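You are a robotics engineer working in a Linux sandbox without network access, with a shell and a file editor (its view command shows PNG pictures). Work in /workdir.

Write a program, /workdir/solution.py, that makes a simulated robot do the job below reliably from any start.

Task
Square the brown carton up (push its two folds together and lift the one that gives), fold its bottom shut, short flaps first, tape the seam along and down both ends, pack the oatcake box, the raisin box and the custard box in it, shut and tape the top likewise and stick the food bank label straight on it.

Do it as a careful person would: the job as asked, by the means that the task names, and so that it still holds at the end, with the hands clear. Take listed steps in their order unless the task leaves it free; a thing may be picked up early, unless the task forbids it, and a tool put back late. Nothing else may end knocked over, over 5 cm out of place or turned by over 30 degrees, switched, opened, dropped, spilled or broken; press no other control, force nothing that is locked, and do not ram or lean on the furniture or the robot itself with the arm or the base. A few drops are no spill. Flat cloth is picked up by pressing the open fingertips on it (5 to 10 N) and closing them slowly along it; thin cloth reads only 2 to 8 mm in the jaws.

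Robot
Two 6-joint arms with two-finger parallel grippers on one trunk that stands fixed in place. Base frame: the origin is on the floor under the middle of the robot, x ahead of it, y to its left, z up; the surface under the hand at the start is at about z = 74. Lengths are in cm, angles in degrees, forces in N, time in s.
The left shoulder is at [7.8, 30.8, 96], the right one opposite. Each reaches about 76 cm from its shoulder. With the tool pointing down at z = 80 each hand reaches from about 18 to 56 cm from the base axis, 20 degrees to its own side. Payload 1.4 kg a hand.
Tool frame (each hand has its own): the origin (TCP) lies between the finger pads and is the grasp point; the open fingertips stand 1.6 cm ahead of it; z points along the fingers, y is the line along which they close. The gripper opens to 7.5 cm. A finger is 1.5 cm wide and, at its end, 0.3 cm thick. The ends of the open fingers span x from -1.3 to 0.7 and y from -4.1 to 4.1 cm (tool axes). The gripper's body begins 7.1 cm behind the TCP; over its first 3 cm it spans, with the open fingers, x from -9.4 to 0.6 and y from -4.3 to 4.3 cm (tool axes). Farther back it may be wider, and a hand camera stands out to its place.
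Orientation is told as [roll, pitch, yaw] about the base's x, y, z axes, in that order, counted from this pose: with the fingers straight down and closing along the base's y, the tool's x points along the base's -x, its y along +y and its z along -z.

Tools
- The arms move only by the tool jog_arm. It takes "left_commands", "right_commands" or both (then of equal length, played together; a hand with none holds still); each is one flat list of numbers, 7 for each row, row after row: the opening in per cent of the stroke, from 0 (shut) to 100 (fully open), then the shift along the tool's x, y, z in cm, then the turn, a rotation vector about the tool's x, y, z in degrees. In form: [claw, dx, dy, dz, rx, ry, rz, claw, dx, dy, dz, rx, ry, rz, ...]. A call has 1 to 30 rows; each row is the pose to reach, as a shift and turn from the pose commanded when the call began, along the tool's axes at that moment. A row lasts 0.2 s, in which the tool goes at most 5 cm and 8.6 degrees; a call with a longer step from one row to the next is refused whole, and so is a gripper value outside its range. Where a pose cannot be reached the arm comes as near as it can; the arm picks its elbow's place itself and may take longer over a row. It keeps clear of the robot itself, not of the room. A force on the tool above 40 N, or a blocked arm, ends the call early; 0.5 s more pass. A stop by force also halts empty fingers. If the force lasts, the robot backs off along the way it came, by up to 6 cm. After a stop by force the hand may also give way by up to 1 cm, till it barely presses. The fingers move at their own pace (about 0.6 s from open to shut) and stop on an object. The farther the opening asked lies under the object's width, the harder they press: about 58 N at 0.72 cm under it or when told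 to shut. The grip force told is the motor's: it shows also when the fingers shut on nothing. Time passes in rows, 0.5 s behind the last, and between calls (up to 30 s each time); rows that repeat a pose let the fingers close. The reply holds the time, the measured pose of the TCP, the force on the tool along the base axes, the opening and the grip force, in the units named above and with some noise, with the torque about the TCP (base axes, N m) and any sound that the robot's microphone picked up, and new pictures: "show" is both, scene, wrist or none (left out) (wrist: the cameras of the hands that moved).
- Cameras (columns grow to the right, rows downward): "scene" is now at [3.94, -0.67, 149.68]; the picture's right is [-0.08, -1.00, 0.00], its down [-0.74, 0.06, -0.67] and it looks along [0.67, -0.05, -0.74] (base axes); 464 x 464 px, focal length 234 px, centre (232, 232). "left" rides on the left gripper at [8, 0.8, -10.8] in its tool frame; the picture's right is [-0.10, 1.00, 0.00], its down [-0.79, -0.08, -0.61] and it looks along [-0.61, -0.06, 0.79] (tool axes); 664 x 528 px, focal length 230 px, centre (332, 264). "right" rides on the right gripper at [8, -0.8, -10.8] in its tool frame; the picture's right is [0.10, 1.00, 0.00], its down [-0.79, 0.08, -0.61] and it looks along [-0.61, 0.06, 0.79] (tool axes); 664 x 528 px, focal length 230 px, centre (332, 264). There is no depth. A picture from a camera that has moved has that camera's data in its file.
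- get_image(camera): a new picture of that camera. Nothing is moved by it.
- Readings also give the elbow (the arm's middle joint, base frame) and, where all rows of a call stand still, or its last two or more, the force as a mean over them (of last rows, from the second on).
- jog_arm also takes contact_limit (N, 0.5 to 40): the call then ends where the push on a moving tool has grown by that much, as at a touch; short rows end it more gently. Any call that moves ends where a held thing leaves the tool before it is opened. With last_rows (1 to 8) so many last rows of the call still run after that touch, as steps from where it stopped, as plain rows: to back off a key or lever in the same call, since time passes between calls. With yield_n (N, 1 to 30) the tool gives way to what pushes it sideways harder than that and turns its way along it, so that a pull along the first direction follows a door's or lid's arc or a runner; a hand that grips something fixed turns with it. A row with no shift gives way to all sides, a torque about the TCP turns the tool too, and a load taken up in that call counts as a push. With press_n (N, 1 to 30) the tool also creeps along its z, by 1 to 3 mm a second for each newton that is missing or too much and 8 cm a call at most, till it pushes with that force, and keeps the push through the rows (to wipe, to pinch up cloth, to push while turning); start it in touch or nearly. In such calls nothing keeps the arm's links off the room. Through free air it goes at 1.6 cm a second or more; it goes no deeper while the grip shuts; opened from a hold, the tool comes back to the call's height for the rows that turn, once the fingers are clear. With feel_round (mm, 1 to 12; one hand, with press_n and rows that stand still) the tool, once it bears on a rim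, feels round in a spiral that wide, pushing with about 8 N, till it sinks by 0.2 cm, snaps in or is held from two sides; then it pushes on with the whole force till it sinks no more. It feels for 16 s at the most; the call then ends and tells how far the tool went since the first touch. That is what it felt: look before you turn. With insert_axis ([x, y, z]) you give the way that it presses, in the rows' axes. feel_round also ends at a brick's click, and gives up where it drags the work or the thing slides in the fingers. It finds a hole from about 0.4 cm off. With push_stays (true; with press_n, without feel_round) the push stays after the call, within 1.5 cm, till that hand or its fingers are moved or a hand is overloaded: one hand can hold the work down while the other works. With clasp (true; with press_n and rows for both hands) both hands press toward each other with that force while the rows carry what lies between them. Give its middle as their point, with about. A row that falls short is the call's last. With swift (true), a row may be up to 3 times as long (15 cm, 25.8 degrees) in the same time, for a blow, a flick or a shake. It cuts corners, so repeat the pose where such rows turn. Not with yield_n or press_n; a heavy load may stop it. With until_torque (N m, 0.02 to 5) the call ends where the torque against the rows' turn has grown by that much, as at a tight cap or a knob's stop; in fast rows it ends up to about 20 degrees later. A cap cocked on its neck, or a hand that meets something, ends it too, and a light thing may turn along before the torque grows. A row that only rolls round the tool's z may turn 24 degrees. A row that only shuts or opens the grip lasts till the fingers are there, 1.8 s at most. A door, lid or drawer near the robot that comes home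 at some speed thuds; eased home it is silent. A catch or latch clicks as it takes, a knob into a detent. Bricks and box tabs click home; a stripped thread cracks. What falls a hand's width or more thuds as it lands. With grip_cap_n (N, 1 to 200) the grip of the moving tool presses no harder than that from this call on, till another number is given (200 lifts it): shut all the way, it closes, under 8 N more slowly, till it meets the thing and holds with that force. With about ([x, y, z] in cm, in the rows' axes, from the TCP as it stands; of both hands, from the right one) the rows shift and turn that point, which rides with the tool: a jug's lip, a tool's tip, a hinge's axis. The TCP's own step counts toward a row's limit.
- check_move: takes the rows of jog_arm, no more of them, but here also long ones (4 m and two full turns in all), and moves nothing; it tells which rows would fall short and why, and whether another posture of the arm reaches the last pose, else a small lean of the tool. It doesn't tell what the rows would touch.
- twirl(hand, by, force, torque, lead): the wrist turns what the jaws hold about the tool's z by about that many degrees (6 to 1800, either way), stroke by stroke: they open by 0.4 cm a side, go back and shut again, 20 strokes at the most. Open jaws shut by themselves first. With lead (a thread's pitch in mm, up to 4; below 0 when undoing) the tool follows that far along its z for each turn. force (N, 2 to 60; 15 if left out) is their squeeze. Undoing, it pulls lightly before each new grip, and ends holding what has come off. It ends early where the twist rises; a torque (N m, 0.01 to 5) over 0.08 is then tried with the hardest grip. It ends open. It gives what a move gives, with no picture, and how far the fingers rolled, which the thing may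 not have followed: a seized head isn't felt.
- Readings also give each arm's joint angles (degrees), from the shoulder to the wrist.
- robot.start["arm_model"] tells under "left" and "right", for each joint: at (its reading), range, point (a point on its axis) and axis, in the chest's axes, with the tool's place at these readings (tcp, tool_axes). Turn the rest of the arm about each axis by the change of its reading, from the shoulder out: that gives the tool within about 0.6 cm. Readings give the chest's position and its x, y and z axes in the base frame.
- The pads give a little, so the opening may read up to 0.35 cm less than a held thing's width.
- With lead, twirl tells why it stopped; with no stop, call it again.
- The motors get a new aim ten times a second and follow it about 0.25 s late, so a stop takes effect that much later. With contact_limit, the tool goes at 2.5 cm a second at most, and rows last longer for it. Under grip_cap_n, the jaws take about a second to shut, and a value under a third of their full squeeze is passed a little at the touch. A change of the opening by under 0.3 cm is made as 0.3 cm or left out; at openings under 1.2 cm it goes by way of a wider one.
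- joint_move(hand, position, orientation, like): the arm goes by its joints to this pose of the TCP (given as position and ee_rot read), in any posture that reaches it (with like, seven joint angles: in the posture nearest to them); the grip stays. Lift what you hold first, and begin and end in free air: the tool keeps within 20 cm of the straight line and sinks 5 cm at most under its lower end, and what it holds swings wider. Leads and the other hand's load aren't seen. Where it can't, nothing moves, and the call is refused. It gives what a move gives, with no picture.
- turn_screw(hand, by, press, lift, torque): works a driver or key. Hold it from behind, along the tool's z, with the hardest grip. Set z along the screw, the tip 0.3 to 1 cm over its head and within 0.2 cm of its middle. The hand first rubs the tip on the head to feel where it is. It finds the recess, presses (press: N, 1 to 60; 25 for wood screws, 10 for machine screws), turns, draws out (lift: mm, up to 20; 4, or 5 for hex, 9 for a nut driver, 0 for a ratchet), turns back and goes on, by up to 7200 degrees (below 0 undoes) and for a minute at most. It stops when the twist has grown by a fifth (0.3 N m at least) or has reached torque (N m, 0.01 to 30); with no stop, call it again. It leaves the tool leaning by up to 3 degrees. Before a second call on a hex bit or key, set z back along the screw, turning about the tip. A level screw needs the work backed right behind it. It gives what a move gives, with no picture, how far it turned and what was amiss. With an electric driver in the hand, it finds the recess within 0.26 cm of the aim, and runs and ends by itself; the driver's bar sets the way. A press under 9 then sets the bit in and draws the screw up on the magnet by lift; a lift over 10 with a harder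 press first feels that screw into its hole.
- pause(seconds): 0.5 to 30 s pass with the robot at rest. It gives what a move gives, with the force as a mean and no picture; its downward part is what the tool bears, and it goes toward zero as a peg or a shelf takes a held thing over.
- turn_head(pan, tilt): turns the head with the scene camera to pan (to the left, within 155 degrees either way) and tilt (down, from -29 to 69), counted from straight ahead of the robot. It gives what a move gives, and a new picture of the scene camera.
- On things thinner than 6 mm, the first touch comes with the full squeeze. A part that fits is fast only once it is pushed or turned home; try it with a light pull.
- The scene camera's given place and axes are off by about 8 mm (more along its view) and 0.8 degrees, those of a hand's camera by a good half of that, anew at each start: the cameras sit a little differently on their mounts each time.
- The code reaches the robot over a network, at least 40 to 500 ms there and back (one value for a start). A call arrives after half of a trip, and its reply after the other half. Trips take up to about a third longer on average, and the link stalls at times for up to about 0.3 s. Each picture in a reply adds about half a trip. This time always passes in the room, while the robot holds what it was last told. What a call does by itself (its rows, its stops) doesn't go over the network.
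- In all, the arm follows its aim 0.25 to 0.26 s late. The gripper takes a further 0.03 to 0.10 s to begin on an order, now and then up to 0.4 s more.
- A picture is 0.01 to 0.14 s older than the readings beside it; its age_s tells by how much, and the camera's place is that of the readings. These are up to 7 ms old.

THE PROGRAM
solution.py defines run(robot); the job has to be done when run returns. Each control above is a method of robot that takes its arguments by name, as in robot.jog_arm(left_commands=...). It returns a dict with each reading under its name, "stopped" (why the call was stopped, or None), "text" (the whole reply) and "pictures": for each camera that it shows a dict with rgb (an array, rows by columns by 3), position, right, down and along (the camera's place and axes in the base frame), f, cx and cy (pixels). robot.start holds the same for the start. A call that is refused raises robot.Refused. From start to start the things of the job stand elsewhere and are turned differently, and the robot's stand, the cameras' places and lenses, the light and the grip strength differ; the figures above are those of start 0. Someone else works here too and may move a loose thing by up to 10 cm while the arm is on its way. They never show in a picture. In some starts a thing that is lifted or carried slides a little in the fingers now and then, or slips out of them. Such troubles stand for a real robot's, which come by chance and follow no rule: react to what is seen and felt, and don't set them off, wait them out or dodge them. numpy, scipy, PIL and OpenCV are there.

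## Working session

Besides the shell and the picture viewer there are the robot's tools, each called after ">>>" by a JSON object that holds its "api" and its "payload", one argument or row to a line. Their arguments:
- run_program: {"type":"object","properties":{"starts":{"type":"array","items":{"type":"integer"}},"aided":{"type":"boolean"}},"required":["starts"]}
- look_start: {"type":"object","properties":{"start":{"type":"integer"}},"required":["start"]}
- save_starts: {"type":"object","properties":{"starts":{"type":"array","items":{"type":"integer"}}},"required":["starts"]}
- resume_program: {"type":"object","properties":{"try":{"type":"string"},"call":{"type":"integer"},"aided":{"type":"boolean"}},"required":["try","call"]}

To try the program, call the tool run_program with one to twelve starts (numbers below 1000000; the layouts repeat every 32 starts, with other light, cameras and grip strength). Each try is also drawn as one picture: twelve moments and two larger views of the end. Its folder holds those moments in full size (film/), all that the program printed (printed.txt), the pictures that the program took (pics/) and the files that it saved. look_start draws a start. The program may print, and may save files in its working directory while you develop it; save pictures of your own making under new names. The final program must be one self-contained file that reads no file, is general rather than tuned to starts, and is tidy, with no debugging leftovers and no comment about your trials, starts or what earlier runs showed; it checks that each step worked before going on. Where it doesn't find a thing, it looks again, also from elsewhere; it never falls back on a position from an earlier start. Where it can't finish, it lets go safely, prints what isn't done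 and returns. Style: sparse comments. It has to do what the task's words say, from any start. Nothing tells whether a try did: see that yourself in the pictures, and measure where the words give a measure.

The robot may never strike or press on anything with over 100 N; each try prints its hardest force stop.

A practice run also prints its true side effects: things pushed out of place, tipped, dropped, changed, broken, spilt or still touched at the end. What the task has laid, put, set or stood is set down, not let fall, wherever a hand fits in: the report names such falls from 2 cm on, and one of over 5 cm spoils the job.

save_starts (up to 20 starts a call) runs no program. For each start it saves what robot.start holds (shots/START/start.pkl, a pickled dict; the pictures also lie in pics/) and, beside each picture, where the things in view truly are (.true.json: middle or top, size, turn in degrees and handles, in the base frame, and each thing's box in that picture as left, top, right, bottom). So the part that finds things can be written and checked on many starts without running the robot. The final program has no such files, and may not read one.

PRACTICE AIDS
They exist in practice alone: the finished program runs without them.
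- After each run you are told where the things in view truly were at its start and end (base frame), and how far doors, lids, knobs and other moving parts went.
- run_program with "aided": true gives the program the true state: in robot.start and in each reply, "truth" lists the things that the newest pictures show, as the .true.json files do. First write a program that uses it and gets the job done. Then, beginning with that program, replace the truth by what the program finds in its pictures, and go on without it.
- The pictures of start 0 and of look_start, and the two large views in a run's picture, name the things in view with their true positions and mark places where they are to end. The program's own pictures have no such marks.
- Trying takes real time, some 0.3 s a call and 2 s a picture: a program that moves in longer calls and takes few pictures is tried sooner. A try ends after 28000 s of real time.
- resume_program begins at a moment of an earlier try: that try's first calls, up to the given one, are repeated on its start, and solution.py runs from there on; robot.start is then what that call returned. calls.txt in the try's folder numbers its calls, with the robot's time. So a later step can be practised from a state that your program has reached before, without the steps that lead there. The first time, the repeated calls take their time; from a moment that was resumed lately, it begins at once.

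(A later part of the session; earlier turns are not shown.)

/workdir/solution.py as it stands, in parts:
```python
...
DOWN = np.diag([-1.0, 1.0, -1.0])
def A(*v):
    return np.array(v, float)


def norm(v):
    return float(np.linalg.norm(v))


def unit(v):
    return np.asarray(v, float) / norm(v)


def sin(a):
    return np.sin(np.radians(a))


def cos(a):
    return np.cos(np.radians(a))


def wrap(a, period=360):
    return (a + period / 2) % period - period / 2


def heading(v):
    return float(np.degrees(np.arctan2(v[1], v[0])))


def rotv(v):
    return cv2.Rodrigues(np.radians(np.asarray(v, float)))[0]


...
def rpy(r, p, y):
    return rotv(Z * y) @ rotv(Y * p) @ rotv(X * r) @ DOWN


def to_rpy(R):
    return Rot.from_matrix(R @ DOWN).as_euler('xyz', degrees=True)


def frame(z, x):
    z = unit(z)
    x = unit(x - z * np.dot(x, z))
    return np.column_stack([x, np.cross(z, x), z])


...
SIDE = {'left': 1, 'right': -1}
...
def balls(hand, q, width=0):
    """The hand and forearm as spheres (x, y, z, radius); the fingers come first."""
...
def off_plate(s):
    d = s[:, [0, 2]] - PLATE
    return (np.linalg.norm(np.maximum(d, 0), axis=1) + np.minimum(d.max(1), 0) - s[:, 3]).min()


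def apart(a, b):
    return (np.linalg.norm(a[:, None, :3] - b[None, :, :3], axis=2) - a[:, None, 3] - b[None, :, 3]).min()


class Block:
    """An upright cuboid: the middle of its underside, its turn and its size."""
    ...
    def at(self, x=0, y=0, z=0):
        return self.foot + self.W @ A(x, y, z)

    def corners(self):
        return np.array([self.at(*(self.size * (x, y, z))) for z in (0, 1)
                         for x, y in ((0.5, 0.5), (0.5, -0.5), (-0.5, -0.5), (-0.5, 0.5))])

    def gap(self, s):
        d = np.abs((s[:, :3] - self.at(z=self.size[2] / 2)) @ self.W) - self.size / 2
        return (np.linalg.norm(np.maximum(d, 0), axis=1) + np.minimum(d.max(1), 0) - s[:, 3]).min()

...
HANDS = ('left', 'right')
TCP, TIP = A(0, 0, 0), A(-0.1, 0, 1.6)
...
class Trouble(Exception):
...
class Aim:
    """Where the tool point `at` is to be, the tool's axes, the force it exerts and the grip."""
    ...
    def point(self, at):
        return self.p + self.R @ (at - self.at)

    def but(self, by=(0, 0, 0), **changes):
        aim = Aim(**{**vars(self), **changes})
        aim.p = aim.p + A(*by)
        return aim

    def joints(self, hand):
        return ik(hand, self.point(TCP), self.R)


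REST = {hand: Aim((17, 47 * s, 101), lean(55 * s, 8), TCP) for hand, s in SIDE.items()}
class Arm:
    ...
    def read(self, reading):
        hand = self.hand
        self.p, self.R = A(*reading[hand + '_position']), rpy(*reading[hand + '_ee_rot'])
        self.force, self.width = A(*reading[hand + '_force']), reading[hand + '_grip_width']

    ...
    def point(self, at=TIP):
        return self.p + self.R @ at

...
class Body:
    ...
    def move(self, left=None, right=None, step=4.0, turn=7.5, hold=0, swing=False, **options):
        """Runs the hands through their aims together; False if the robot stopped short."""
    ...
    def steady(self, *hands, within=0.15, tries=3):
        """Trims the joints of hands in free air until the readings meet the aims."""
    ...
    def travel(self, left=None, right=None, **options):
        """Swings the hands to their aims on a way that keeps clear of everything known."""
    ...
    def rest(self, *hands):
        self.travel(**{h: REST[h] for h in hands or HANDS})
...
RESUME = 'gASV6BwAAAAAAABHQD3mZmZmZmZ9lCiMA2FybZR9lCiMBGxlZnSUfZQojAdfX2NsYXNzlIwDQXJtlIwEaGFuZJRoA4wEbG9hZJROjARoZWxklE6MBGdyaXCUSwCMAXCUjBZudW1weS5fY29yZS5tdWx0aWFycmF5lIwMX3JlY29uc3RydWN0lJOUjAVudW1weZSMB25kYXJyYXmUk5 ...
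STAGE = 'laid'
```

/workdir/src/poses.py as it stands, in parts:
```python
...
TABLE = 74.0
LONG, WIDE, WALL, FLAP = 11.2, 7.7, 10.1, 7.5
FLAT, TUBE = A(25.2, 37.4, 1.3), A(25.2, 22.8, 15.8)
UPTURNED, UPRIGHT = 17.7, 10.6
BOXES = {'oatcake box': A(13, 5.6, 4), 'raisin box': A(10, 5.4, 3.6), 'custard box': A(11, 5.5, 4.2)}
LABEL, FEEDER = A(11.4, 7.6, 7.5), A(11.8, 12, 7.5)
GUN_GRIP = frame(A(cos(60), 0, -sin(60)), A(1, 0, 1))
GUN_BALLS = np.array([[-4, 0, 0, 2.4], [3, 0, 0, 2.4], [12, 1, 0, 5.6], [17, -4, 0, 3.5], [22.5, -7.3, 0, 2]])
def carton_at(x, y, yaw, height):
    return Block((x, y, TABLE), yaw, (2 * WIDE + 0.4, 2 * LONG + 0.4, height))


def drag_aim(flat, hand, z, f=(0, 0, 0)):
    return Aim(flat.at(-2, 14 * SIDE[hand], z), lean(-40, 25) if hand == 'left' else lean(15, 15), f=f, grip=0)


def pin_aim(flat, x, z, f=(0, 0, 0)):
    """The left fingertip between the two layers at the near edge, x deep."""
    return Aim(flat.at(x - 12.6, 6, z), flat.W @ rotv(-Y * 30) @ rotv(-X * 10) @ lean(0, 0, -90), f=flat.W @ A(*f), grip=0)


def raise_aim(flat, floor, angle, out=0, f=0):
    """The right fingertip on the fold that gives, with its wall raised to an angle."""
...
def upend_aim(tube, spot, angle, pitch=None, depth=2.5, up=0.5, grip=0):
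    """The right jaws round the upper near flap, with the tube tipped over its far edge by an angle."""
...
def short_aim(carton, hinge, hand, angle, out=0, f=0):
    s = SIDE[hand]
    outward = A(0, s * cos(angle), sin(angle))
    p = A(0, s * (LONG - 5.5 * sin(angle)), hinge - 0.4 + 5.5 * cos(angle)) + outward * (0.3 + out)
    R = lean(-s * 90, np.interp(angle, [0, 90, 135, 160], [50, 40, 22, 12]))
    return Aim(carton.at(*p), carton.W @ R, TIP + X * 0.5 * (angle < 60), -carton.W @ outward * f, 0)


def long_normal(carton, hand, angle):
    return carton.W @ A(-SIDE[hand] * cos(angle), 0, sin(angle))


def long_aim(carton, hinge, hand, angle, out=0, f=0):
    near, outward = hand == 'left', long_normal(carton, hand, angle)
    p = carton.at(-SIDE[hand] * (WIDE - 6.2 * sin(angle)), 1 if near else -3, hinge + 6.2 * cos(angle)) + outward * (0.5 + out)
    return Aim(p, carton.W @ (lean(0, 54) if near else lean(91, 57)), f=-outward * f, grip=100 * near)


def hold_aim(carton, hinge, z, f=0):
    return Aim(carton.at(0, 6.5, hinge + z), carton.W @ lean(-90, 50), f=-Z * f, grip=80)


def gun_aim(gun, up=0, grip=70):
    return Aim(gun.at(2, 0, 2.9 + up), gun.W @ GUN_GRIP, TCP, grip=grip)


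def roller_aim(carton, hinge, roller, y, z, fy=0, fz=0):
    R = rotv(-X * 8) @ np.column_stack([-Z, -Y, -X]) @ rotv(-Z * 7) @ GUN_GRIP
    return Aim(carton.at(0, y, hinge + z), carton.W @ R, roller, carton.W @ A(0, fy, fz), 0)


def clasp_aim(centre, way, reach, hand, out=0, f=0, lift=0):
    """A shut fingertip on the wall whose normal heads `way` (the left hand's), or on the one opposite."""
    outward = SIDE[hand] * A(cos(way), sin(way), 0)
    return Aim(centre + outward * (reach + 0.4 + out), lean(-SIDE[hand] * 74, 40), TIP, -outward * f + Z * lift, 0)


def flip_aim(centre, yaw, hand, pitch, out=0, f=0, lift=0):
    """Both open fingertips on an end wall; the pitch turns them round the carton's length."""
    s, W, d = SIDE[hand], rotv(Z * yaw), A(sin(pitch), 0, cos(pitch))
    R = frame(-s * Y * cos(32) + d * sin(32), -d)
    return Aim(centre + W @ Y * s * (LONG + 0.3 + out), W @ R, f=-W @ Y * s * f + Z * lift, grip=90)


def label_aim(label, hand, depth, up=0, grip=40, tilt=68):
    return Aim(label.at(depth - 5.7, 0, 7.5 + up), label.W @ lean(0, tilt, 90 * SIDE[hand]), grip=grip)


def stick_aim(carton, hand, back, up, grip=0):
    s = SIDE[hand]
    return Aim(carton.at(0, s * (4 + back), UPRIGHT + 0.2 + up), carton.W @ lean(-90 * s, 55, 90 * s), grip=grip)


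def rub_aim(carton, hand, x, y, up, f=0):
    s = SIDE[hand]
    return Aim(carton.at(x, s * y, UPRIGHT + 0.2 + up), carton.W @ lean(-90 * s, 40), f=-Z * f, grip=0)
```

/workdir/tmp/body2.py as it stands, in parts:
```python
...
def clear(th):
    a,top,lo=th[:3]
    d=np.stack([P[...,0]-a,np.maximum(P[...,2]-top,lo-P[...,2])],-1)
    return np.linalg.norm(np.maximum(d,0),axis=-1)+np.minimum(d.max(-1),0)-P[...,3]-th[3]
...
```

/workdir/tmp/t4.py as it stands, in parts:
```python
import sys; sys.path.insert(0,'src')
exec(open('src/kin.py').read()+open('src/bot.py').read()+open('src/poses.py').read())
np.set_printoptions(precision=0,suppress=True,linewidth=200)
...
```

```bash
cd /workdir; python3 - <<'EOF'
s=open('src/poses.py').read()
s=s.replace("R = frame(-s * Y * cos(32) + d * sin(32), -d)","R = frame(-s * Y * cos(26) + d * sin(26), -d)")
s=s.replace('''def drag_aim(''','''def eased(hand, aim):
    """The aim with the tool leant outward just as far as the arm needs."""
    axis = unit(np.cross(aim.p - A(6, 30 * SIDE[hand], 0), Z))
    leant = (aim.but(R=rotv(axis * tilt) @ aim.R) for tilt in range(0, 46, 3))
    return next((a for a in leant if a.joints(hand)[1] > 3), aim)


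def box_aim(box, grasp, up=0, grip=None):
    """grasp: how far the jaws sit from the middle, and their pitch, side lean and turn on the box."""
    shift, pitch, side, turn = grasp
    W = box.W @ rotv(Z * turn)
    R = W @ rpy(side, pitch, 0)
    tcp = W @ A(shift, 0, box.size[2] - 0.7 - abs(side) / 40)
    return Aim(box.at(z=up), R, -R.T @ tcp, grip=grip)


def drag_aim(''')
open('src/poses.py','w').write(s)
EOF
cat > src/job.py <<'EOF'


# ---------------------------------------------------------------- the job

class Job(Body):
    def __init__(self, robot):
        super().__init__(robot)
        self.see = Eyes(self)
        self.table = Block((65, -10, TABLE - 10), 0, (90, 150, 10))
        self.things, self.packed = {}, []
        self.carton = self.gun_home = self.gun_left = None

    def blocks(self, *without):
        return [self.table] + [b for name, b in self.things.items() if name not in without]

    def slack(self, hand, aims, *without):
        """The least room, in cm, that these aims leave to the joints' limits and to things not meant to be touched."""
        least = np.inf
        for aim in aims:
            q, margin = aim.joints(hand)
            if margin < 0:
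                return margin
            s = balls(hand, q, (aim.grip or 0) * 0.075)
            least = min(least, margin / 3, off_plate(s), *(b.gap(s) for b in self.blocks(*without)[1:]))
        return least

    def go(self, left=None, right=None, **options):
        if not self.move(left, right, **options):
            raise Trouble('an arm was stopped')

    def one(self, hand, aims, **options):
        self.go(**{hand: aims}, **options)

    def both(self, aims, **options):
        self.go(*map(aims, HANDS), **options)

    def wait(self, seconds):
        self.take(self.robot.pause(seconds=seconds))

    def survey(self):
        self.rest()
        self.see.look()
        for name in BOXES:
            if name not in self.packed:
                self.things[name] = self.see.box(name)
        self.things['gun'] = gun_bounds(self.see.gun())
        self.label = self.see.label()
        self.things['feeder'] = Block(self.label.at(1.4), self.label.yaw, (14.2, 12, 7.6))

    def begin(self):
        self.rest()
        self.take(self.robot.turn_head(pan=0, tilt=69))
        self.edge, self.side = self.see.table()
        self.survey()
        self.things['carton'] = self.see.flat()
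        limit = min(self.things['feeder'].corners()[:, 0]) - 15
        self.spot = carton_at(max(min(39, limit), self.edge + 9), -1, 0, UPTURNED + FLAP)

    # ------------------------------------------------------------ boxes

    def grasps(self, name, options):
        box = self.things[name]
        opening = (box.size[1] + 1.7) / 0.075
        rated = []
        for grasp in options:
            aims = [box_aim(box, grasp, up, opening) for up in (0, 5)]
            if min(aim.joints('left')[1] for aim in aims) > 3:
                room = min(self.slack('left', aims[:1], name), 0.5)
                rated.append((abs(grasp[0]) * 3 + abs(grasp[1]) / 2 + abs(grasp[2]) * 2 - room * 25, room, grasp))
        return [grasp for _, room, grasp in sorted(rated) if room > -0.8]

    def lift_box(self, name, grasp):
        box = self.things[name]
        opening = (box.size[1] + 1.7) / 0.075
        self.travel(box_aim(box, grasp, 5, opening))
        self.go(box_aim(box, grasp, 3.2))
        self.steady('left')
        self.go(box_aim(box, grasp), step=1)
        self.go(box_aim(box, grasp, grip=0), hold=5, grip_cap_n=12)
        if abs(self.left.width - box.size[1]) > 0.7:
            raise Trouble(f'missed the {name}')
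        del self.things[name]
        aim = self.left.aim
        along = aim.R.T @ box.W
        self.left.held = np.array([[*(aim.at + along @ A(x, 0, 2)), 3] for x in np.linspace(-1, 1, 3) * (box.size[0] / 2 - 2)])
        self.left.load = 1.2, aim.at
        self.go(box_aim(box, grasp, 5.5), step=2)

    def release(self, by):
        self.left.held = self.left.load = None
        self.go(self.left.aim.but(grip=min(100, (self.left.width + by) / 0.075)), hold=3)

    def parking(self, name, grasp):
        box, level = self.things[name], (grasp[0], grasp[1], 0, grasp[3])
        others = self.blocks(name)[1:] + [Block((50, -16, TABLE), 0, (70, 80, 5))]
        places = [Block((x, y, TABLE), yaw, box.size) for x in np.arange(max(self.edge + 5, 27), 54, 2.5)
                  for y in np.arange(28, self.side - 3, 2) for yaw in range(-180, 180, 30)]
        for place in sorted(places, key=lambda b: norm(b.foot - box.foot) / 3 + norm(b.foot[:2] - (40, 38)) + abs(wrap(b.yaw - box.yaw)) / 15):
            rim = outline(place)
            if rim[:, 0].min() > self.edge + 1.5 and rim[:, 1].max() < self.side - 1.5 and min(b.gap(rim) for b in others) > 2.5 \
                    and self.slack('left', [box_aim(place, level, up, 97) for up in (0, 5.5)], name) > 0.7 \
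                    and max(self.slack('left', [box_aim(place, (0, 0, 0, turn), up, 97) for up in (0, 5.5)], name) for turn in (0, 180)) > 0.7:
                return place, level
        return None

    def park(self, name):
        options = [(shift, pitch, side, turn) for turn in (0, 180) for shift in (0, 2, -2)
                   for pitch in range(-50, 51, 10) for side in (0, 8, -8, 16, -16, 24, -24)]
        for grasp in self.grasps(name, options)[:6]:
            found = self.parking(name, grasp)
            if found:
                break
        else:
            return False
        place, level = found
        self.lift_box(name, grasp)
        self.travel(box_aim(place, level, 5.5))
        self.go([box_aim(place, level, 1.5), box_aim(place, level, -0.2)], step=1.2)
        self.release(1.7)
        self.things[name] = place
        self.go(box_aim(place, level, 5))
        return True

    def in_the_way(self):
        zone = Block((self.spot.foot[0] - 2, -18, TABLE), 0, (46, 80, 5))
        return [name for name in BOXES if name in self.things and zone.gap(outline(self.things[name])) < 0]

    def clear_table(self):
        for _ in range(6):
            names = sorted(self.in_the_way(), key=lambda name: -self.things[name].foot[1])
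            if not names:
                return
            if not any(self.park(name) for name in names):
                raise Trouble('no way to move the boxes aside')
            self.survey()

    # ------------------------------------------------------------ squaring up

    def opening_slack(self, flat):
        swept = Block(flat.at(0, 6), flat.yaw, (25.2, 49.4, 15))
        tipping = Block(flat.at(1.6, 7.6), flat.yaw, (28.4, 22.8, 15))
        others = [b for name, b in self.things.items() if name != 'carton']
        room = min(b.gap(outline(area)) for b in others for area in (swept, tipping)) - 0.5
        room = min(room, flat.at(-14.4, 6)[0] - self.edge, flat.corners()[:, 0].min() - self.edge + 1.5)
        if room < 0:
            return room - 3
        tube = Block(flat.at(0, 7.6), flat.yaw, TUBE)
        return min(room, self.slack('left', [pin_aim(flat, x, z) for x, z in ((-1.8, 0), (-1.8, 5), (1.5, 0))], 'carton'),
                   self.slack('right', [raise_aim(flat, 0.2, a, out) for a, out in ((0, 2.5), (45, 0), (90, 0), (140, 0))]
                              + [upend_aim(tube, self.spot, 0, 35, -3, grip=100), upend_aim(tube, self.spot, 0, grip=100)], 'carton'))

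    def flat_place(self, flat):
        places = [Block((x, y, TABLE), yaw, FLAT) for x in np.arange(35, 54, 1.0) for y in range(-28, -5, 2) for yaw in range(-20, 21, 5)]
        places.sort(key=lambda b: norm(b.foot - flat.foot) + abs(b.yaw - flat.yaw) / 6 + abs(b.yaw) / 4 + abs(b.foot[1] + 13) / 3)
        best = -np.inf, None
        for place in places:
            best = max(best, (self.opening_slack(place), place), key=lambda b: b[0])
            if best[0] > 1.5:
                break
        return best

    def drag(self, flat, place):
        self.travel(*(drag_aim(flat, h, 6) for h in HANDS))
        self.both(lambda h: drag_aim(flat, h, 0.2), step=1.5)
        z = {h: self.arm[h].point()[2] - TABLE for h in HANDS}
        way = [blend(flat, place, t) for t in np.linspace(0, 1, 5)]
        pull = {h: unit(drag_aim(place, h, 0).p - drag_aim(flat, h, 0).p + 1e-3) * 3 - Z * 6 for h in HANDS}
        self.both(lambda h: [drag_aim(flat, h, z[h], -Z * 6)] + [drag_aim(b, h, z[h], pull[h]) for b in way], step=1.2)
        self.both(lambda h: [drag_aim(place, h, z[h], -Z * 3), drag_aim(place, h, z[h]), drag_aim(place, h, 6)])
        self.things['carton'] = place

    def lay_out(self):
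        for _ in range(3):
            flat = self.things['carton']
            slack, place = self.flat_place(flat)
            if self.opening_slack(flat) > min(slack - 0.5, 0.7) and abs(flat.yaw) < 22:
                return
            self.drag(flat, place)
            self.survey()
            self.things['carton'] = self.see.flat()

    def pin(self, flat):
        """Gets the left fingertip onto the lower layer; returns the table's height as the right one reads it."""
        over = raise_aim(flat, 0, 0, 2.5)
        self.travel(pin_aim(flat, -1.8, 5), over.but(Z * 8))
        self.go(pin_aim(flat, -1.8, -0.8), over.but(-Z * 0.6), step=1.2)
        z, floor = (self.arm[h].point()[2] - TABLE for h in HANDS)
        self.go(pin_aim(flat, -1.8, z, (0, 0, -15)))
        bare, x = self.left.point()[2], 1.0
        for up in (0.6, 0.85, 0.4):
            self.go([pin_aim(flat, x - 2.5, z + up + 0.4), pin_aim(flat, x - 1.8, z + up)], step=0.6)
            self.steady('left', within=0.12)
            self.go(pin_aim(flat, x, z + up), step=0.5)
            self.go(pin_aim(flat, x, z + 0.35, (0, 0, -15)))
            note(self, 'pin', round(self.left.point()[2] - bare, 2))
            if 0.12 < self.left.point()[2] - bare < 0.55:
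                self.go(pin_aim(flat, x, z + 0.35, (3, 0, -22)))
                return floor
            self.go(pin_aim(flat, x, z + 1.2))
            x += 0.5
        raise Trouble('found no hold on the lower layer')

    def square(self):
        floor = self.pin(self.things['carton'])
        self.see.look()
        flat = self.see.flat()
        self.go(right=[raise_aim(flat, floor + 0.3, 0, out) for out in (2, -1)], step=0.6)
        self.go(right=[raise_aim(flat, floor, a, 0, 6) for a in (0, 3, 10, 20, 30, 45, 60)], step=1.2)
        bend = 136
        for _ in range(3):
            self.go(right=[raise_aim(flat, floor, a, 0, 4) for a in np.linspace(75, bend, 6)], step=1.2)
            note(self, 'bent')
            self.wait(8)
            self.go(right=[raise_aim(flat, floor, a, 1) for a in (bend - 10, 112, 100)] + [raise_aim(flat, floor, 88, 5)], step=1.5)
            self.see.look()
            tube, angle = self.see.tube(Block(flat.at(0, 7.6), flat.yaw, TUBE))
            note(self, 'rest', angle)
            if angle > 85:
                break
            bend = min(bend + (90 - angle) * 1.4, 152)
        self.things['carton'] = tube
        self.go(self.left.aim.but(f=(0, 0, 0)))
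        self.go(self.left.aim.but(flat.W @ A(-2.5, 1, 2)), self.right.aim.but((0, -3, 3)), step=1)
        self.go(self.left.aim.but(flat.W @ A(0, 5, 5)))

    def upend(self):
        self.survey()
        tube = self.things['carton'] = self.see.tube(self.things['carton'])[0]

        def aim(angle, *more, **changes):
            return upend_aim(tube, self.spot, angle, *more, **changes)

        self.travel(right=aim(0, 45, -3.5, grip=100).but((0, -3, 2)))
        self.go(right=[aim(0, 35, -3, 0, 100), aim(0, up=0, grip=100)], step=2)
        self.go(right=[aim(0, up=0, grip=40), aim(8, grip=30), aim(15, grip=20)], step=1.5)
        self.go(right=aim(15), hold=4, grip_cap_n=20)
        self.things['carton'] = self.spot
        self.go(right=[aim(a) for a in range(20, 91, 10)], step=2, turn=3)
        self.go(right=[aim(90, up=-0.2), aim(90, up=-0.2, grip=50)], step=1, hold=2)
        self.go(right=[aim(90, 70, -2.5, grip=70), aim(90, 55, -3.5, grip=70).but((-2, -5, 0))], step=1.5)
        self.hinge = UPTURNED
        self.find_carton(0)

    def find_carton(self, flaps):
        self.survey()
        self.carton = self.things['carton'] = self.see.carton(self.things['carton'], self.hinge, flaps)

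    # ------------------------------------------------------------ flaps

    def fold_short(self, dwell):
        carton, hinge = self.carton, self.hinge

        def aims(angles, **more):
            return lambda h: [short_aim(carton, hinge, h, a, **more) for a in angles]

        self.travel(*(short_aim(carton, hinge, h, 0, 4.5) for h in HANDS))
        self.both(aims([0], out=1.5))
        self.steady(*HANDS)
        self.both(aims(range(0, 76, 15)), step=1)
        self.both(aims((90, 105, 120, 135), f=4), step=1)
        note(self, 'short bent')
        self.wait(dwell)
        self.both(aims((120, 105, 92, 80), out=1.5), step=1.5)
        self.both(aims([50], out=4), step=2)
        note(self, 'short')

    def fold_long(self):
        carton, hinge = self.carton, self.hinge

        def aims(angles, **more):
            return lambda h: [long_aim(carton, hinge, h, a, **more) for a in angles]

        self.travel(*(long_aim(carton, hinge, h, 0, 2.5) for h in HANDS))
        self.steady(*HANDS)
        self.both(aims([0]), step=1)
        force = dict.fromkeys(HANDS, 5)
        for angle in (8, 16, 28, 42, 58, 74, 90):
            self.both(lambda h: long_aim(carton, hinge, h, angle, f=force[h]), step=1)
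            lag = {h: (self.arm[h].point() - self.arm[h].aim.p) @ long_normal(carton, h, angle) for h in HANDS}
            force = {h: np.clip(force[h] + 2.5 * lag[h], 3, 12) for h in HANDS}
            note(self, 'long', angle, *(round(v, 1) for v in lag.values()))
        self.wait(10)
        self.both(aims((75, 60, 45), out=1.5), step=1)
        self.go(self.left.aim.but((0, 3, 4)), self.right.aim.but((-1, -6, 3)))
        self.carton = self.things['carton'] = carton_at(*carton.foot[:2], carton.yaw, hinge + 4.8)

    def fold(self):
        self.fold_short(12)
        self.fold_long()
        self.find_carton(53)

    def hold(self):
        carton, hinge = self.carton, self.hinge
        self.travel(hold_aim(carton, hinge, carton.size[2] - hinge + 3))
        self.steady('left')
        self.go([hold_aim(carton, hinge, min(z, carton.size[2] - hinge), f) for z, f in ((4, 0), (2, 3), (0.4, 8), (0.4, 13))], step=1)
        self.carton = self.things['carton'] = carton_at(*carton.foot[:2], carton.yaw, hinge + 0.3)
        note(self, 'held')

    # ------------------------------------------------------------ tape

    def swivel_gun(self, gun, to):
        def aim(where, up, grip=None):
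            return eased('right', Aim(where.at(2, 0, 2.9 + up), where.W @ DOWN, TCP, grip=grip))

        self.travel(right=aim(gun, 8, 70))
        self.go(right=aim(gun, 0), step=2)
        self.go(right=aim(gun, 0, 0), hold=3, grip_cap_n=200)
        self.go(right=[aim(blend(gun, to, t), 0.5) for t in (0, 0.5, 1)] + [aim(to, 0)], step=1, turn=3)
        self.go(right=aim(to, 0, 70), hold=2)
        self.go(right=aim(to, 8))

    def gun_station(self, gun):
        for turn in range(0, 60, 2):
            place = turned_gun(gun, turn)
            if self.slack('right', [gun_aim(place, up) for up in (0, 8)], 'gun') > 1.5:
                return place
        raise Trouble('the tape gun is out of reach')

    def ready_gun(self):
        gun = self.see.gun()
        self.gun_home = self.gun_home or gun
        for _ in range(2):
            place = self.gun_station(gun)
            if place.yaw - gun.yaw <= 6:
                break
            self.swivel_gun(gun, turned_gun(gun, place.yaw - gun.yaw + 3))
            self.survey()
            gun = self.see.gun()

    def take_gun(self):
        self.see.look()
        gun = self.see.gun()
        place = Block(gun.foot, self.gun_station(gun).yaw, gun.size)
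        self.travel(right=gun_aim(place, 8))
        self.go(right=gun_aim(place, 3.5))
        self.steady('right')
        self.go(right=gun_aim(place), step=1.2)
        self.go(right=gun_aim(place, grip=0), hold=4, grip_cap_n=200)
        note(self, 'gun', self.right.width)
        if not 1.5 < self.right.width < 3.6:
            raise Trouble('missed the tape gun')
        del self.things['gun']
        self.gun_left = place
        self.right.held = np.column_stack([(GUN_BALLS[:, :3] - 2 * X) @ GUN_GRIP, GUN_BALLS[:, 3]])
        self.right.load = 4.5, GUN_GRIP.T @ X * 8
        self.go(right=gun_aim(place, 10, 0), step=2)

    def return_gun(self):
        place = self.gun_left
        self.travel(right=gun_aim(place, 9, 0), step=3, turn=6)
        self.go(right=[gun_aim(place, 3, 0), gun_aim(place, 0.3, 0)], step=1.2)
        self.right.held = self.right.load = None
        self.go(right=gun_aim(place, 0, 0), step=1)
        self.go(right=gun_aim(place), hold=3)
        self.things['gun'] = gun_bounds(place)
        self.go(right=gun_aim(place, 8), step=2)

    def run_tape(self):
        """Lays tape up the right end wall and along the seam to just past its middle."""
        carton, hinge = self.carton, self.hinge
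        roller = (rotv(-Z * 7) @ GUN_GRIP).T @ A(20.5, -7.3, 0)

        def aim(*more):
            return roller_aim(carton, hinge, roller, *more)

        def where():
            return carton.W.T @ (self.right.point(roller) - carton.at(z=hinge))

        self.travel(right=aim(-LONG - 6, -3), step=3, turn=6)
        self.steady('right')
        self.see.look()
        roller = self.see.roller(roller)
        self.go(right=aim(-LONG - 3.5, -5.5), step=1)
        self.steady('right')
        self.go(right=aim(-LONG + 0.3, -5.5), step=0.7, hold=1)
        wall = where()[1]
        note(self, 'wall', where())
        self.go(right=[aim(wall, -5.5, 4), aim(wall, -1, 4)], step=0.7)
        for z in np.arange(-0.4, 4.5, 0.6):
            self.go(right=aim(wall, z, 4), step=0.7)
            note(self, 'up', round(z, 1), where())
            if where()[1] > wall + 1.1:
                break
        else:
            raise Trouble('the roller did not get over the edge')
        top = where()[2]
        self.go(right=[aim(wall + 3, top, 0, -2), aim(wall + 2.2, top, 0, -4.5), aim(wall + 14.2, top, 0.5, -4.5)], step=0.7)
        note(self, 'top', where())
        self.go(right=[aim(wall + 14.2, top), aim(wall + 13, top + 4), aim(wall + 4, top + 6)], step=1.2)

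    def tape_half(self):
        self.ready_gun()
        self.hold()
        self.take_gun()
        self.run_tape()
        self.return_gun()
        self.go([hold_aim(self.carton, self.hinge, 0.4), hold_aim(self.carton, self.hinge, 5)], step=1.2)
        self.find_carton(90)

    # ------------------------------------------------------------ moving the carton

    def swing_carton(self, centre, way, reach, goal, to):
        """Holds two opposite walls between shut fingertips and moves their middle and their normal."""
        height, lift = Z * (self.hinge - 2.8), 0.7
        squeeze = 6

        def aims(h, t, out=0, f=0, up=0):
            return clasp_aim(centre + (goal - centre) * t + height + Z * up, way + (to - way) * t, reach, h, out, f, lift * (f > 0))

        self.travel(*(aims(h, 0, 2.5, up=3) for h in HANDS))
        self.both(lambda h: aims(h, 0, 1.5), step=2)
        self.steady(*HANDS)
        self.both(lambda h: [aims(h, 0), aims(h, 0, 0, squeeze)], step=0.7)
        note(self, 'clasp')
        self.both(lambda h: [aims(h, t, 0, squeeze, 0.4) for t in np.linspace(0, 1, 9)] + [aims(h, 1, 0, squeeze)], step=1)
        note(self, 'swung')
        self.both(lambda h: [aims(h, 1), aims(h, 1, 2), aims(h, 1, 2.5, up=3)], step=1)

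    def turn_round(self):
        for reach, to in ((LONG, 135), (WIDE, 135), (LONG, 90)):
            carton = self.carton
            way = 90 + wrap(carton.yaw + (90 if reach == WIDE else 0) + (to - 90 - 20) * 0, 180)
            self.swing_carton(carton.foot, way, reach, self.spot.foot, to)
            self.things['carton'] = carton_at(*self.spot.foot[:2], carton.yaw + to - way, carton.size[2])
            self.find_carton(90)

    def slide(self, x, y):
        carton = self.carton
        self.swing_carton(carton.foot, 90 + carton.yaw, LONG, A(x, y, TABLE), 90)
        self.things['carton'] = carton_at(x, y, 0, carton.size[2])

    def quarter_flip(self, start, yaw, end):
        top = A(self.spot.foot[0], (start[1] + end[1]) / 2, TABLE + 17.5)

        def aim(h, p, pitch, k=1, out=0, f=0):
            return flip_aim(p, yaw * (1 - k), h, pitch, out, f, 0.7 * (f > 0))

        self.travel(*(aim(h, start + Z * 2, 120, 0, 4.5) for h in HANDS))
        self.both(lambda h: aim(h, start, 117, 0, 1.5), step=2)
        self.steady(*HANDS)
        self.both(lambda h: [aim(h, start, 117, 0), aim(h, start, 117, 0, 0, 7)], step=0.7)
        note(self, 'clasp')
        self.both(lambda h: [aim(h, start + Z * 2, 117, 0, 0, 7), aim(h, top, 130, 0.5, 0, 7)] + [aim(h, top, a, 1, 0, 7) for a in (145, 160, 175, 190)]
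                  + [aim(h, end + Z * 2.5, 207, 1, 0, 7), aim(h, end - Z * 0.3, 207, 1, 0, 7)], step=1.2, turn=3.5)
        note(self, 'flipped')
        self.both(lambda h: [aim(h, end, 207), aim(h, end + Z, 200, 1, 3), aim(h, end + Z * 3, 190, 1, 5)], step=1)

    def turn_upright(self):
        carton, x = self.carton, self.spot.foot[0]
        self.quarter_flip(carton.at(-2.5, 0, 12.6), carton.yaw, A(x + 2, 0, TABLE + 10.3))
        self.things['carton'] = Block((x - 1.6, 0, TABLE), 0, (18, 22.8, 15.8))
        self.survey()
        lying = self.things['carton'] = self.see.lying(self.things['carton'])
        self.quarter_flip(lying.at(2, 0, 10.3), lying.yaw, A(x + 2.4, 1, TABLE + 7))
        self.hinge = UPRIGHT
        self.things['carton'] = carton_at(x, 1, 0, UPRIGHT + FLAP)
        self.find_carton(0)

    # ------------------------------------------------------------ packing

    def pack(self, name):
        carton, size, count = self.carton, BOXES[name], len(self.packed)
        if count < 2:
            side, shift, yaw, floor = (-1, 1)[count], 0.5, -90, 0.7
            way = [(0, 2, 21, 0), (0, 2, 12, 0), (0, 2, 5.8, 0), (side * 3, -0.8, 5.8, 8), (side * 3.7, -0.8, 3, 12), (side * 4, 0, 2.2, 12), (side * 4, 0, floor + 0.2, 12)]
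        else:
            side, shift, yaw, floor = 0, -2.2, 0, 4.7
            way = [(-1.2, 0, z, 0) for z in (21, 16, 12, 7, floor - 0.3)]
        grasp = self.grasps(name, [(shift, 0, 0, turn) for turn in (0, 180)])[0]
        aims = []
        for x, y, z, tilt in way:
            aim = box_aim(Block(carton.at(x, y, z), carton.yaw + yaw, size), (shift, 0, 0, 0))
            aims.append(eased('left', aim.but(R=rotv(-carton.W @ Y * side * tilt) @ aim.R)))
        self.lift_box(name, grasp)
        self.travel(aims[0], step=3)
        self.steady('left')
        for aim in aims[1:]:
            self.go(aim, step=1.2, show='both')
            note(self, 'pack', name)
        self.release(1)
        self.go(aims[-2::-1], step=1.5)
        self.packed.append(name)
        self.find_carton(0)

    # ------------------------------------------------------------ label

    def stick_label(self):
        label, carton = self.label, self.carton
        hand, other = 'left', 'right'
        tilt = 55
        self.travel(**{hand: label_aim(label, hand, -4, 2, tilt=tilt)})
        self.one(hand, label_aim(label, hand, -1.5, tilt=tilt))
        self.steady(hand)
        self.one(hand, label_aim(label, hand, 1.5, tilt=tilt), step=1)
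        self.one(hand, label_aim(label, hand, 1.5, 1, 0, tilt), hold=6, grip_cap_n=15)
        note(self, 'pinch', 'food bank label')
        self.one(hand, [label_aim(label, hand, 1, 4, 0, tilt), label_aim(label, hand, -4, 13, 0, tilt)], step=1.5)
        note(self, 'peeled', 'food bank label')
        self.arm[hand].held = np.array([[0, -SIDE[hand] * 0, z, 4] for z in (4, 8.5)], float)
        self.travel(**{hand: stick_aim(carton, hand, -3, 11)})
        self.steady(hand)
        note(self, 'over', 'food bank label')
        self.arm[hand].held = None
        self.one(hand, [stick_aim(carton, hand, -9.7 * (1 - cos(a)), 0.6 + 9.7 * sin(a)) for a in (48, 36, 24, 12, 0)], step=0.8)
        note(self, 'laid', 'food bank label')
        self.travel(**{other: rub_aim(carton, other, 0, 4, 5)})
        self.one(other, [rub_aim(carton, other, 0, y, up, f) for y, up, f in ((3.8, 0, 0), (3.8, 0, 6), (3.8, 1, 0), (0.3, 1.5, 0), (0.3, 0, 0), (0.3, 0, 9))], step=1)
        self.one(hand, stick_aim(carton, hand, 0.3, 1.2, 20), hold=3)
        self.one(hand, [stick_aim(carton, hand, 4.5, 1.2, 20), stick_aim(carton, hand, 12, 6, 20)], step=0.8)
        note(self, 'free', 'food bank label')
        for y in (-3.8, 0, 3.8):
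            self.one(other, [rub_aim(carton, other, x, y, up, f) for x in (-2.2, 2.2) for up, f in ((1.5, 0), (0, 0), (0, 6), (0, 0), (1.5, 0))], step=1.5)
        self.one(other, rub_aim(carton, other, 0, 6, 6))
        self.survey()
        note(self, 'done', 'food bank label')
EOF
cat >> src/poses.py <<'EOF'


def outline(block, step=2.0):
    """Points round a block's lower edge, as spheres of no size."""
    c = block.corners()[:4] + Z
    points = np.vstack([np.linspace(a, b, int(norm(b - a) / step) + 2) for a, b in zip(c, np.roll(c, 1, 0))])
    return np.column_stack([points, np.zeros(len(points))])


def blend(a, b, t):
    return Block(a.foot + (b.foot - a.foot) * t, a.yaw + (b.yaw - a.yaw) * t, a.size)


def gun_bounds(gun):
    return Block(gun.at(9, -1), gun.yaw, (30, 14, 5.8))


def turned_gun(gun, by):
    middle = gun.at(9.5)
    return Block(middle - rotv(Z * (gun.yaw + by)) @ X * 9.5, gun.yaw + by, gun.size)
EOF
cat > src/fake.py <<'EOF'


PTS = {'brown carton': (0, -7.7, 0), 'brown carton left wall': (11.2, 0, 0), 'brown carton right wall': (-11.2, 0, 0), 'brown carton back wall': (0, 7.7, 0)}
PIV = {f'brown carton {w} {e} flap': (u, v, s * h) for w, u, v, h in (('front', 0, -7.7, 5.1), ('back', 0, 7.7, 5.1), ('left', 11.2, 0, 4.7), ('right', -11.2, 0, 4.7)) for e, s in (('bottom', 1), ('top', -1))}
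def true_carton(T):
    P = [(PTS[k], t['centre']) for k, t in T.items() if k in PTS] + [(PIV[k], t['pivot']) for k, t in T.items() if k in PIV]
    if len(P) < 3: return None
    a, b = np.array([p[0] for p in P]) * [1, 1, -1], np.array([p[1] for p in P])
    R = Rot.align_vectors(b - b.mean(0), a - a.mean(0))[0].as_matrix()
    return b.mean(0) - R @ a.mean(0), R * [1, 1, -1]
class Truth:
    def __init__(s, job): s.job, s.T, s.n = job, {t['name']: t for t in job.robot.start.get('truth', [])}, 0
    def look(s):
        r = s.job.robot.get_image(camera='scene'); s.new = {t['name']: t for t in r.get('truth', [])}; s.T.update(s.new)
        s.pic = r.get('pictures', {}).get('scene')
    def keep(s, kind, *args):
        if DRY: return
        s.n += 1
        pickle.dump(dict(pic=s.pic, kind=kind, args=plain(args), T=s.new, arms={h: (a.p, a.R, a.width) for h, a in s.job.arm.items()}), open(f'look_{s.job.last["t"]:06.1f}_{kind}.pkl', 'wb'))
    def table(s):
        s.look(); s.keep('table'); c = s.T['brown carton']
        return min(c['centre'][0] - 17, s.T['oatcake box']['centre'][0] - 6), 47
    def box(s, name): t = s.T[name]; return s.job.things.get(name) if DRY and name in s.job.things else Block((*t['centre'][:2], TABLE), t['yaw'], BOXES[name])
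    def gun(s):
        t = s.T.get('red tape gun') or dict(handles=[(44, -55)], yaw=10)
        if DRY and hasattr(s, 'g'): return s.g
        return Block((*t['handles'][0][:2], TABLE), t['yaw'] + 10, (1, 1, 1))
    def label(s): t = s.T['food bank label']; return s.job.label if t['centre'][2] > 83 else Block((*t['centre'][:2], TABLE), t['yaw'] + 90, LABEL)
    def flat(s):
        if DRY and 'carton' in s.job.things: return s.job.things['carton']
        s.keep('flat'); t = s.T['brown carton']; yaw = t['yaw'] + 90
        return Block(A(*t['centre'][:2], TABLE) - rotv(Z * yaw) @ Y * 7.55, yaw, FLAT)
    def tube(s, guess):
        if DRY: return guess, 90
        s.keep('tube', guess); t = s.T['brown carton']
        return Block((*t['centre'][:2], TABLE), t['yaw'] + 90, TUBE), s.T['brown carton left wall']['now']
    def carton(s, guess, hinge, flaps):
        height = hinge + max(FLAP * cos(flaps), 0.3)
        if DRY: return carton_at(*guess.foot[:2], guess.yaw, height)
        s.keep('carton', guess, hinge, flaps); c, R = true_carton(s.new)
        print('   carton', c, round(wrap(heading(R[:, 0]) - 90)), 'up', R[2, 2].round(2), flapstr(s.new))
        return carton_at(c[0], c[1], wrap(heading(R[:, 0]) - 90, 180), height)
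    def lying(s, guess):
        if DRY: return guess
        s.keep('lying', guess); c, R = true_carton(s.new)
        print('   lying', c, round(wrap(heading(R[:, 0]) - 90)), 'up', R[2, 1].round(2), flapstr(s.new))
        return Block((*(c - R[:, 2] * 3.6)[:2], TABLE), wrap(heading(R[:, 0]) - 90, 180), guess.size)
    def roller(s, guess):
        s.keep('roller', guess); t = s.new.get('red tape gun')
        if DRY or not t: return guess
        arm = s.job.right; h = A(*t['handles'][0]); x = unit(A(*t['centre']) - h); y = unit(np.cross(arm.R @ GUN_GRIP.T @ Z, x))
        r = arm.R.T @ (h + 22.5 * x - 7.3 * y - arm.p); print('   roller off', arm.R @ (r - guess))
        return r
Eyes = Truth
EOF
cat > src/dev.py <<'EOF'
import pickle, base64, sys, time
np.set_printoptions(precision=1, suppress=True, linewidth=200)
DRY = False
QUIET = set()
KNOWN = ('t:', 'left_', 'right_', 'chest', 'head', 'left joints', 'right joints', 'stops so far')
def flapstr(T): return ' '.join(''.join(w[0] for w in n.split()[2:]) + f"={t['now']:.0f}" for n, t in sorted(T.items()) if 'now' in t and abs(t['now']) > 1.5 and n.split()[2:] not in (['back', 'wall'], ['right', 'wall']))
FULL = open('full.txt', 'w')
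def out(s, loud=True):
    s = s.replace('  ', ' ').replace('[ ', '['); FULL.write(s + '\n'); FULL.flush()
    if loud: print(s)
def note(b, tag, *more):
    T = {t['name']: t for t in b.last.get('truth', [])}
    s = f"[{tag} t{b.last['t']:.0f}] " + ' '.join(f"{T[m]['centre']} y{T[m]['yaw']:.0f} t{T[m]['tilt']}" if isinstance(m, str) and m in T else str(m) for m in more)
    for h, a in b.arm.items():
        if norm(a.aim.p - REST[h].p) > 1: s += f" {h[0].upper()}e{a.point(a.aim.at) - a.aim.p}"
    out(s + ' ' + flapstr(T), tag in LOUD)
LOUD = ()
_take = Body.take
def take(s, reply):
    for l in reply['text'].split('\n'):
        if l and not l.startswith(KNOWN): out(f"   ! t{reply['t']:.0f} " + l[:200], 'heard' not in l or 'thud' in l)
    return _take(s, reply)
Body.take = take
def plain(v):
    if isinstance(v, dict): return {k: plain(x) for k, x in v.items()}
    if isinstance(v, (list, tuple)): return type(v)(plain(x) for x in v)
    if type(v).__name__ in globals() and hasattr(v, '__dict__'): return {'__class': type(v).__name__, **plain({k: x for k, x in vars(v).items() if k not in ('job', 'pic', 'robot', 'last', 'left', 'right') and not k.startswith('_')})}
    return v
def build(v):
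    if isinstance(v, dict):
        d = {k: build(x) for k, x in v.items() if k != '__class'}
        if '__class' in v:
            o = object.__new__(globals()[v['__class']]); o.__dict__.update(d); return o
        return d
    if isinstance(v, (list, tuple)): return type(v)(build(x) for x in v)
    return v
def checkpoint(b, tag):
    if not DRY: pickle.dump((b.last['t'], plain(b), {k: v for k, v in b.last.items() if k != 'pictures'}), open(f'ck_{tag}.pkl', 'wb'))
def restore(b):
    old = build(pickle.loads(base64.b64decode(RESUME))[1]); see = b.see
    vars(see).update(vars(old.see)); vars(b).update(vars(old)); b.see = see
    b.left, b.right = b.arm['left'], b.arm['right']
    b.take(b.robot.start)
EOF
cat > src/main.py <<'EOF'
STAGES = [('begin', 'begin'), ('clear', 'clear_table'), ('lay', 'lay_out'), ('square', 'square'), ('upend', 'upend'), ('fold1', 'fold'), ('tape1', 'tape_half'), ('turn1', 'turn_round'),
          ('tape2', 'tape_half'), ('flip', 'turn_upright'), ('pack1', 'pack', 'oatcake box'), ('pack2', 'pack', 'raisin box'), ('pack3', 'pack', 'custard box'),
          ('fold2', 'fold'), ('tape3', 'tape_half'), ('turn2', 'turn_round'), ('tape4', 'tape_half'), ('label', 'stick_label')]
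def run(robot):
    b = Job(robot); stages = STAGES
    if RESUME:
        restore(b); stages = STAGES[[s[0] for s in STAGES].index(STAGE) + 1:]
    for tag, f, *args in stages:
        try: getattr(b, f)(*args)
        except Trouble as e: print('TROUBLE', tag, e, b.last['t']); return
        print(tag, b.last['t']); checkpoint(b, tag)
        if tag == UNTIL: return
EOF
cat > mk.py <<'EOF'
import sys,glob,os,pickle,base64,subprocess
# mk.py [RUN@tag] [until=tag] [loud=a,b] [files...]
os.chdir('/workdir'); extra="RESUME = None\n"; opt=dict(until='',loud=''); files=[]
for a in sys.argv[1:]:
    if '@' in a:
        run,tag=a.split('@'); d=[r for r in sorted(glob.glob('runs/*')) if os.path.basename(r).startswith(run)][0]
        raw=open(f'{d}/ck_{tag}.pkl','rb').read(); t=pickle.loads(raw)[0]
        calls=[l.split() for l in open(d+'/calls.txt') if l[0].isdigit()]
        n=min(calls,key=lambda c:abs(float(c[1])-t)); print('resume',os.path.basename(d),'call',n,t)
        extra=f"RESUME = {base64.b64encode(raw).decode()!r}\nSTAGE = {tag!r}\n"
    elif '=' in a: k,v=a.split('='); opt[k]=v
    else: files.append(a)
open('solution.py','w').write(''.join(open(f'src/{f}.py').read() for f in ['kin','bot','poses','dev','fake','job','main']+files)+extra+f"UNTIL = {opt['until']!r}\nLOUD = {tuple(opt['loud'].split(','))!r}\n")
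subprocess.run(['python3','-m','py_compile','solution.py']); subprocess.run(['date'])
EOF
cat > dry.py <<'EOF'
import sys,pickle,json,os,base64,importlib.util,numpy as np,time
os.chdir('/workdir/tmp')
spec=importlib.util.spec_from_file_location('sol','/workdir/solution.py'); S=importlib.util.module_from_spec(spec); spec.loader.exec_module(S)
S.DRY=True; S.Eyes=S.Truth
class Mock:
    class Refused(Exception): pass
    def __init__(s,n):
        s.start=pickle.load(open(f'/workdir/shots/{n}/start.pkl','rb'))
        T={}
        for c in ['scene','left','right']:
            for t in json.load(open(f'/workdir/shots/{n}/pics/000_{c}.true.json'))['things']: T[t['name']]=t
        T.setdefault('brown carton',dict(centre=[50,-15,74],yaw=-90))
        s.start['truth']=list(T.values())
        s.r=dict(s.start)
        if S.RESUME:
            _,st,last=pickle.loads(base64.b64decode(S.RESUME)); s.start=dict(s.start,**last); s.r=dict(s.start)
        s.r['text']='t: 0'
    def jog_arm(s,**k):
        s.r=dict(s.r); n=0
        for h in S.HANDS:
            rows=k.get(h+'_commands')
            if rows:
                n=len(rows)//7; a=ARMS[h].aim; s.r[h+'_position']=list(a.point(S.TCP)); s.r[h+'_ee_rot']=list(S.to_rpy(a.R))
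                fn=[f.f_code.co_name for f in frames()]
                s.r[h+'_grip_width']=max(rows[-7]*.075,5.4 if 'lift_box' in fn or 'pack' in fn or 'park' in fn else 2.2 if 'take_gun' in fn else 0)
                if 'pin' in fn and h=='left' and a.f[2]<-10 and a.p[2]>73.4: s.r[h+'_position'][2]+=0
                if 'run_tape' in fn and h=='right' and a.f[1]>2 and a.p[2]>JOB[0].hinge+74.5: s.r[h+'_position'][1]+=2
        s.r['t']=round(s.r['t']+n*.2+.7,1)
        return s.r
    def pause(s,seconds): s.r=dict(s.r,t=s.r['t']+seconds); return s.r
    def __getattr__(s,k): return lambda **kw: s.r
def frames():
    f=sys._getframe()
    while f: yield f; f=f.f_back
_cmd=S.Arm.command; worst={}; LAST={}; ARMS={}; JOB=[]
def cmd(s,aim):
    q,m=aim.joints(s.hand); ARMS[s.hand]=s
    fn=next(f.f_code.co_name for f in frames() if f.f_code.co_name in vars(S.Job) and f.f_code.co_name not in('go','both','one'))
    def rec(k,v,lim):
        k=(fn,k,s.hand[0])
        if v<worst.get(k,(lim,))[0]: worst[k]=(round(v,1),aim.p.round(),q.round())
    rec('ik',m,2); B=LAST[s.hand]=S.balls(s.hand,q,(aim.grip or 0)*.075); rec('plate',S.off_plate(B),.5); rec('table',(B[12:,2]-B[12:,3]).min()-74,.3)
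    for name,b in JOB[0].things.items():
        if name not in('carton','gun') and fn not in('lift_box','park','release') and (name,fn)!=('feeder','stick_label'): rec(name,b.gap(B),.3)
        if name=='carton' and fn=='stick_label': rec(name,b.gap(B[12:]),.3)
    if len(LAST)==2: rec('apart',S.apart(*LAST.values()),2)
    return _cmd(s,aim)
S.Arm.command=cmd
_i=S.Job.__init__
def init(s,r): _i(s,r); JOB[:]=[s]
S.Job.__init__=init
_sw=S.Job.swivel_gun
def sw(s,gun,to): s.see.g=to; _sw(s,gun,to)
S.Job.swivel_gun=sw
for n in eval(f'[{sys.argv[1]}]'):
    lines=[]; S.print=lambda *a: lines.append(' '.join(map(str,a))); t0=time.time()
    m=Mock(n); worst.clear(); LAST.clear()
    try: S.run(m)
    except Exception as e:
        import traceback; print(traceback.format_exc()[-500:])
    print(n,'end',lines[-1],f'cpu {time.time()-t0:.0f}', JOB[0].spot.foot[:2].round())
    for k,w in worst.items(): print('   ',*k,*(w if len(sys.argv)>2 else w[:1]))
EOF
python3 mk.py; python3 dry.py 27 v
```

```text
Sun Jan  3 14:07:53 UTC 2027
27 end TROUBLE clear no way to move the boxes aside 43.0 cpu 2 [39. -1.]
```

```bash
cd /workdir; cat > tmp/d1.py <<'EOF'
import sys; sys.argv=['',sys.argv[1] if len(sys.argv)>1 else '27','v']
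exec(open('/workdir/dry.py').read())
J=JOB[0]
for k,b in J.things.items(): print(k,b.foot,b.yaw)
for name in J.in_the_way():
    options = [(shift, pitch, side, turn) for turn in (0, 180) for shift in (0, 2, -2) for pitch in range(-50, 51, 10) for side in (0, 8, -8)]
    g=J.grasps(name,options); print(name,g[:4],[J.parking(name,x) for x in g[:2]])
EOF
python3 tmp/d1.py
```

```text
27 end TROUBLE clear no way to move the boxes aside 43.0 cpu 2 [39. -1.]
custard box [58.1 17.8 74. ] 4.0
gun [ 53.3 -40.8  74. ] 20.0
feeder [70.4 10.  74. ] 0.0
carton [ 43.7 -11.5  74. ] -1.0
raisin box [39.3 38.  74. ] 60
oatcake box [51.8 36.  74. ] -90
custard box [(0, -20, 0, 0), (-2, -10, 0, 0), (0, -30, 0, 0), (-2, -20, 0, 0)] [None, None]
```

```bash
cd /workdir; python3 - <<'EOF'
s=open('src/job.py').read()
a=s.index("    def parking("); b=s.index("    def park(")
s=s[:a]+'''    def parking(self, name, grasp, handy):
        """A free place at the left for a box held so; if handy, one where an upright hand can take it again."""
        box, level = self.things[name], (grasp[0], grasp[1], 0, grasp[3])
        others = self.blocks(name)[1:] + [Block((50, -16.5, TABLE), 0, (70, 80, 5))]
        places = [Block((x, y, TABLE), yaw, box.size) for x in np.arange(max(self.edge + 4.5, 27), 64, 1.5)
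                  for y in np.arange(self.side - 4.5, 28, -1) for yaw in (0, 90, 180, -90)]
        for place in sorted(places, key=lambda b: b.foot[0] - b.foot[1] + abs(wrap(b.yaw - box.yaw)) / 40):
            rim = outline(place)
            if rim[:, 0].min() < self.edge + 1.5 or rim[:, 1].max() > self.side - 1.5 or min(b.gap(rim) for b in others) < 2.7:
                continue
            slack = [self.slack('left', [box_aim(place, g, up, 97) for up in (0, 5.5)], name)
                     for g in (level, (0, 0, 0, 0), (0, 0, 0, 180))]
            if slack[0] > 0.5 and (not handy or max(slack[1:]) > 0.5):
                return place, level
        return None

'''+s[b:]
s=s.replace('''        for grasp in self.grasps(name, options)[:6]:
            found = self.parking(name, grasp)
            if found:''','''        for handy, grasp in product((True, False), self.grasps(name, options)[:6]):
            found = self.parking(name, grasp, handy)
            if found:''')
s=s.replace('''        grasp = self.grasps(name, [(shift, 0, 0, turn) for turn in (0, 180)])[0]
''','''        options = [(shift, 0, 0, turn) for turn in (0, 180)]
        if not self.grasps(name, options) and self.park(name):
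            self.survey()
        if not self.grasps(name, options):
            raise Trouble(f'no hold on the {name}')
        grasp = self.grasps(name, options)[0]
''')
open('src/job.py','w').write(s)
s=open('src/kin.py').read()
open('src/kin.py','w').write("from itertools import product\n\n"+s)
EOF
python3 mk.py; python3 dry.py 27 v
```

```text
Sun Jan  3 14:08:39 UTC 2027
27 end TROUBLE tape2 no free way for the arms 367.9 cpu 9 [39. -1.]
    hold ik l -263.4 [39. -8. 92.] [ 56.  75.  14. 136. 115. 156.]
```

```bash
cd /workdir; sed -i 's/if DRY: return carton_at(\*guess.foot\[:2\], guess.yaw, height)/if DRY: return carton_at(*guess.foot[:2], wrap(guess.yaw, 180), height)/' src/fake.py; sed -i 's/ + (to - 90 - 20) \* 0, 180)/, 180)/' src/job.py; python3 mk.py; python3 dry.py 27 v
```

```text
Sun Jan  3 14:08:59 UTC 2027
27 end label 853.6 cpu 12 [39. -1.]
```

```bash
cd /workdir; python3 mk.py until=flip loud=pin,rest,gun,wall,top; (python3 dry.py "$(seq -s, 0 31)" > tmp/dryall.txt 2>&1 &) ; sleep 2
```

```text
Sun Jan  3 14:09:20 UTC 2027
```

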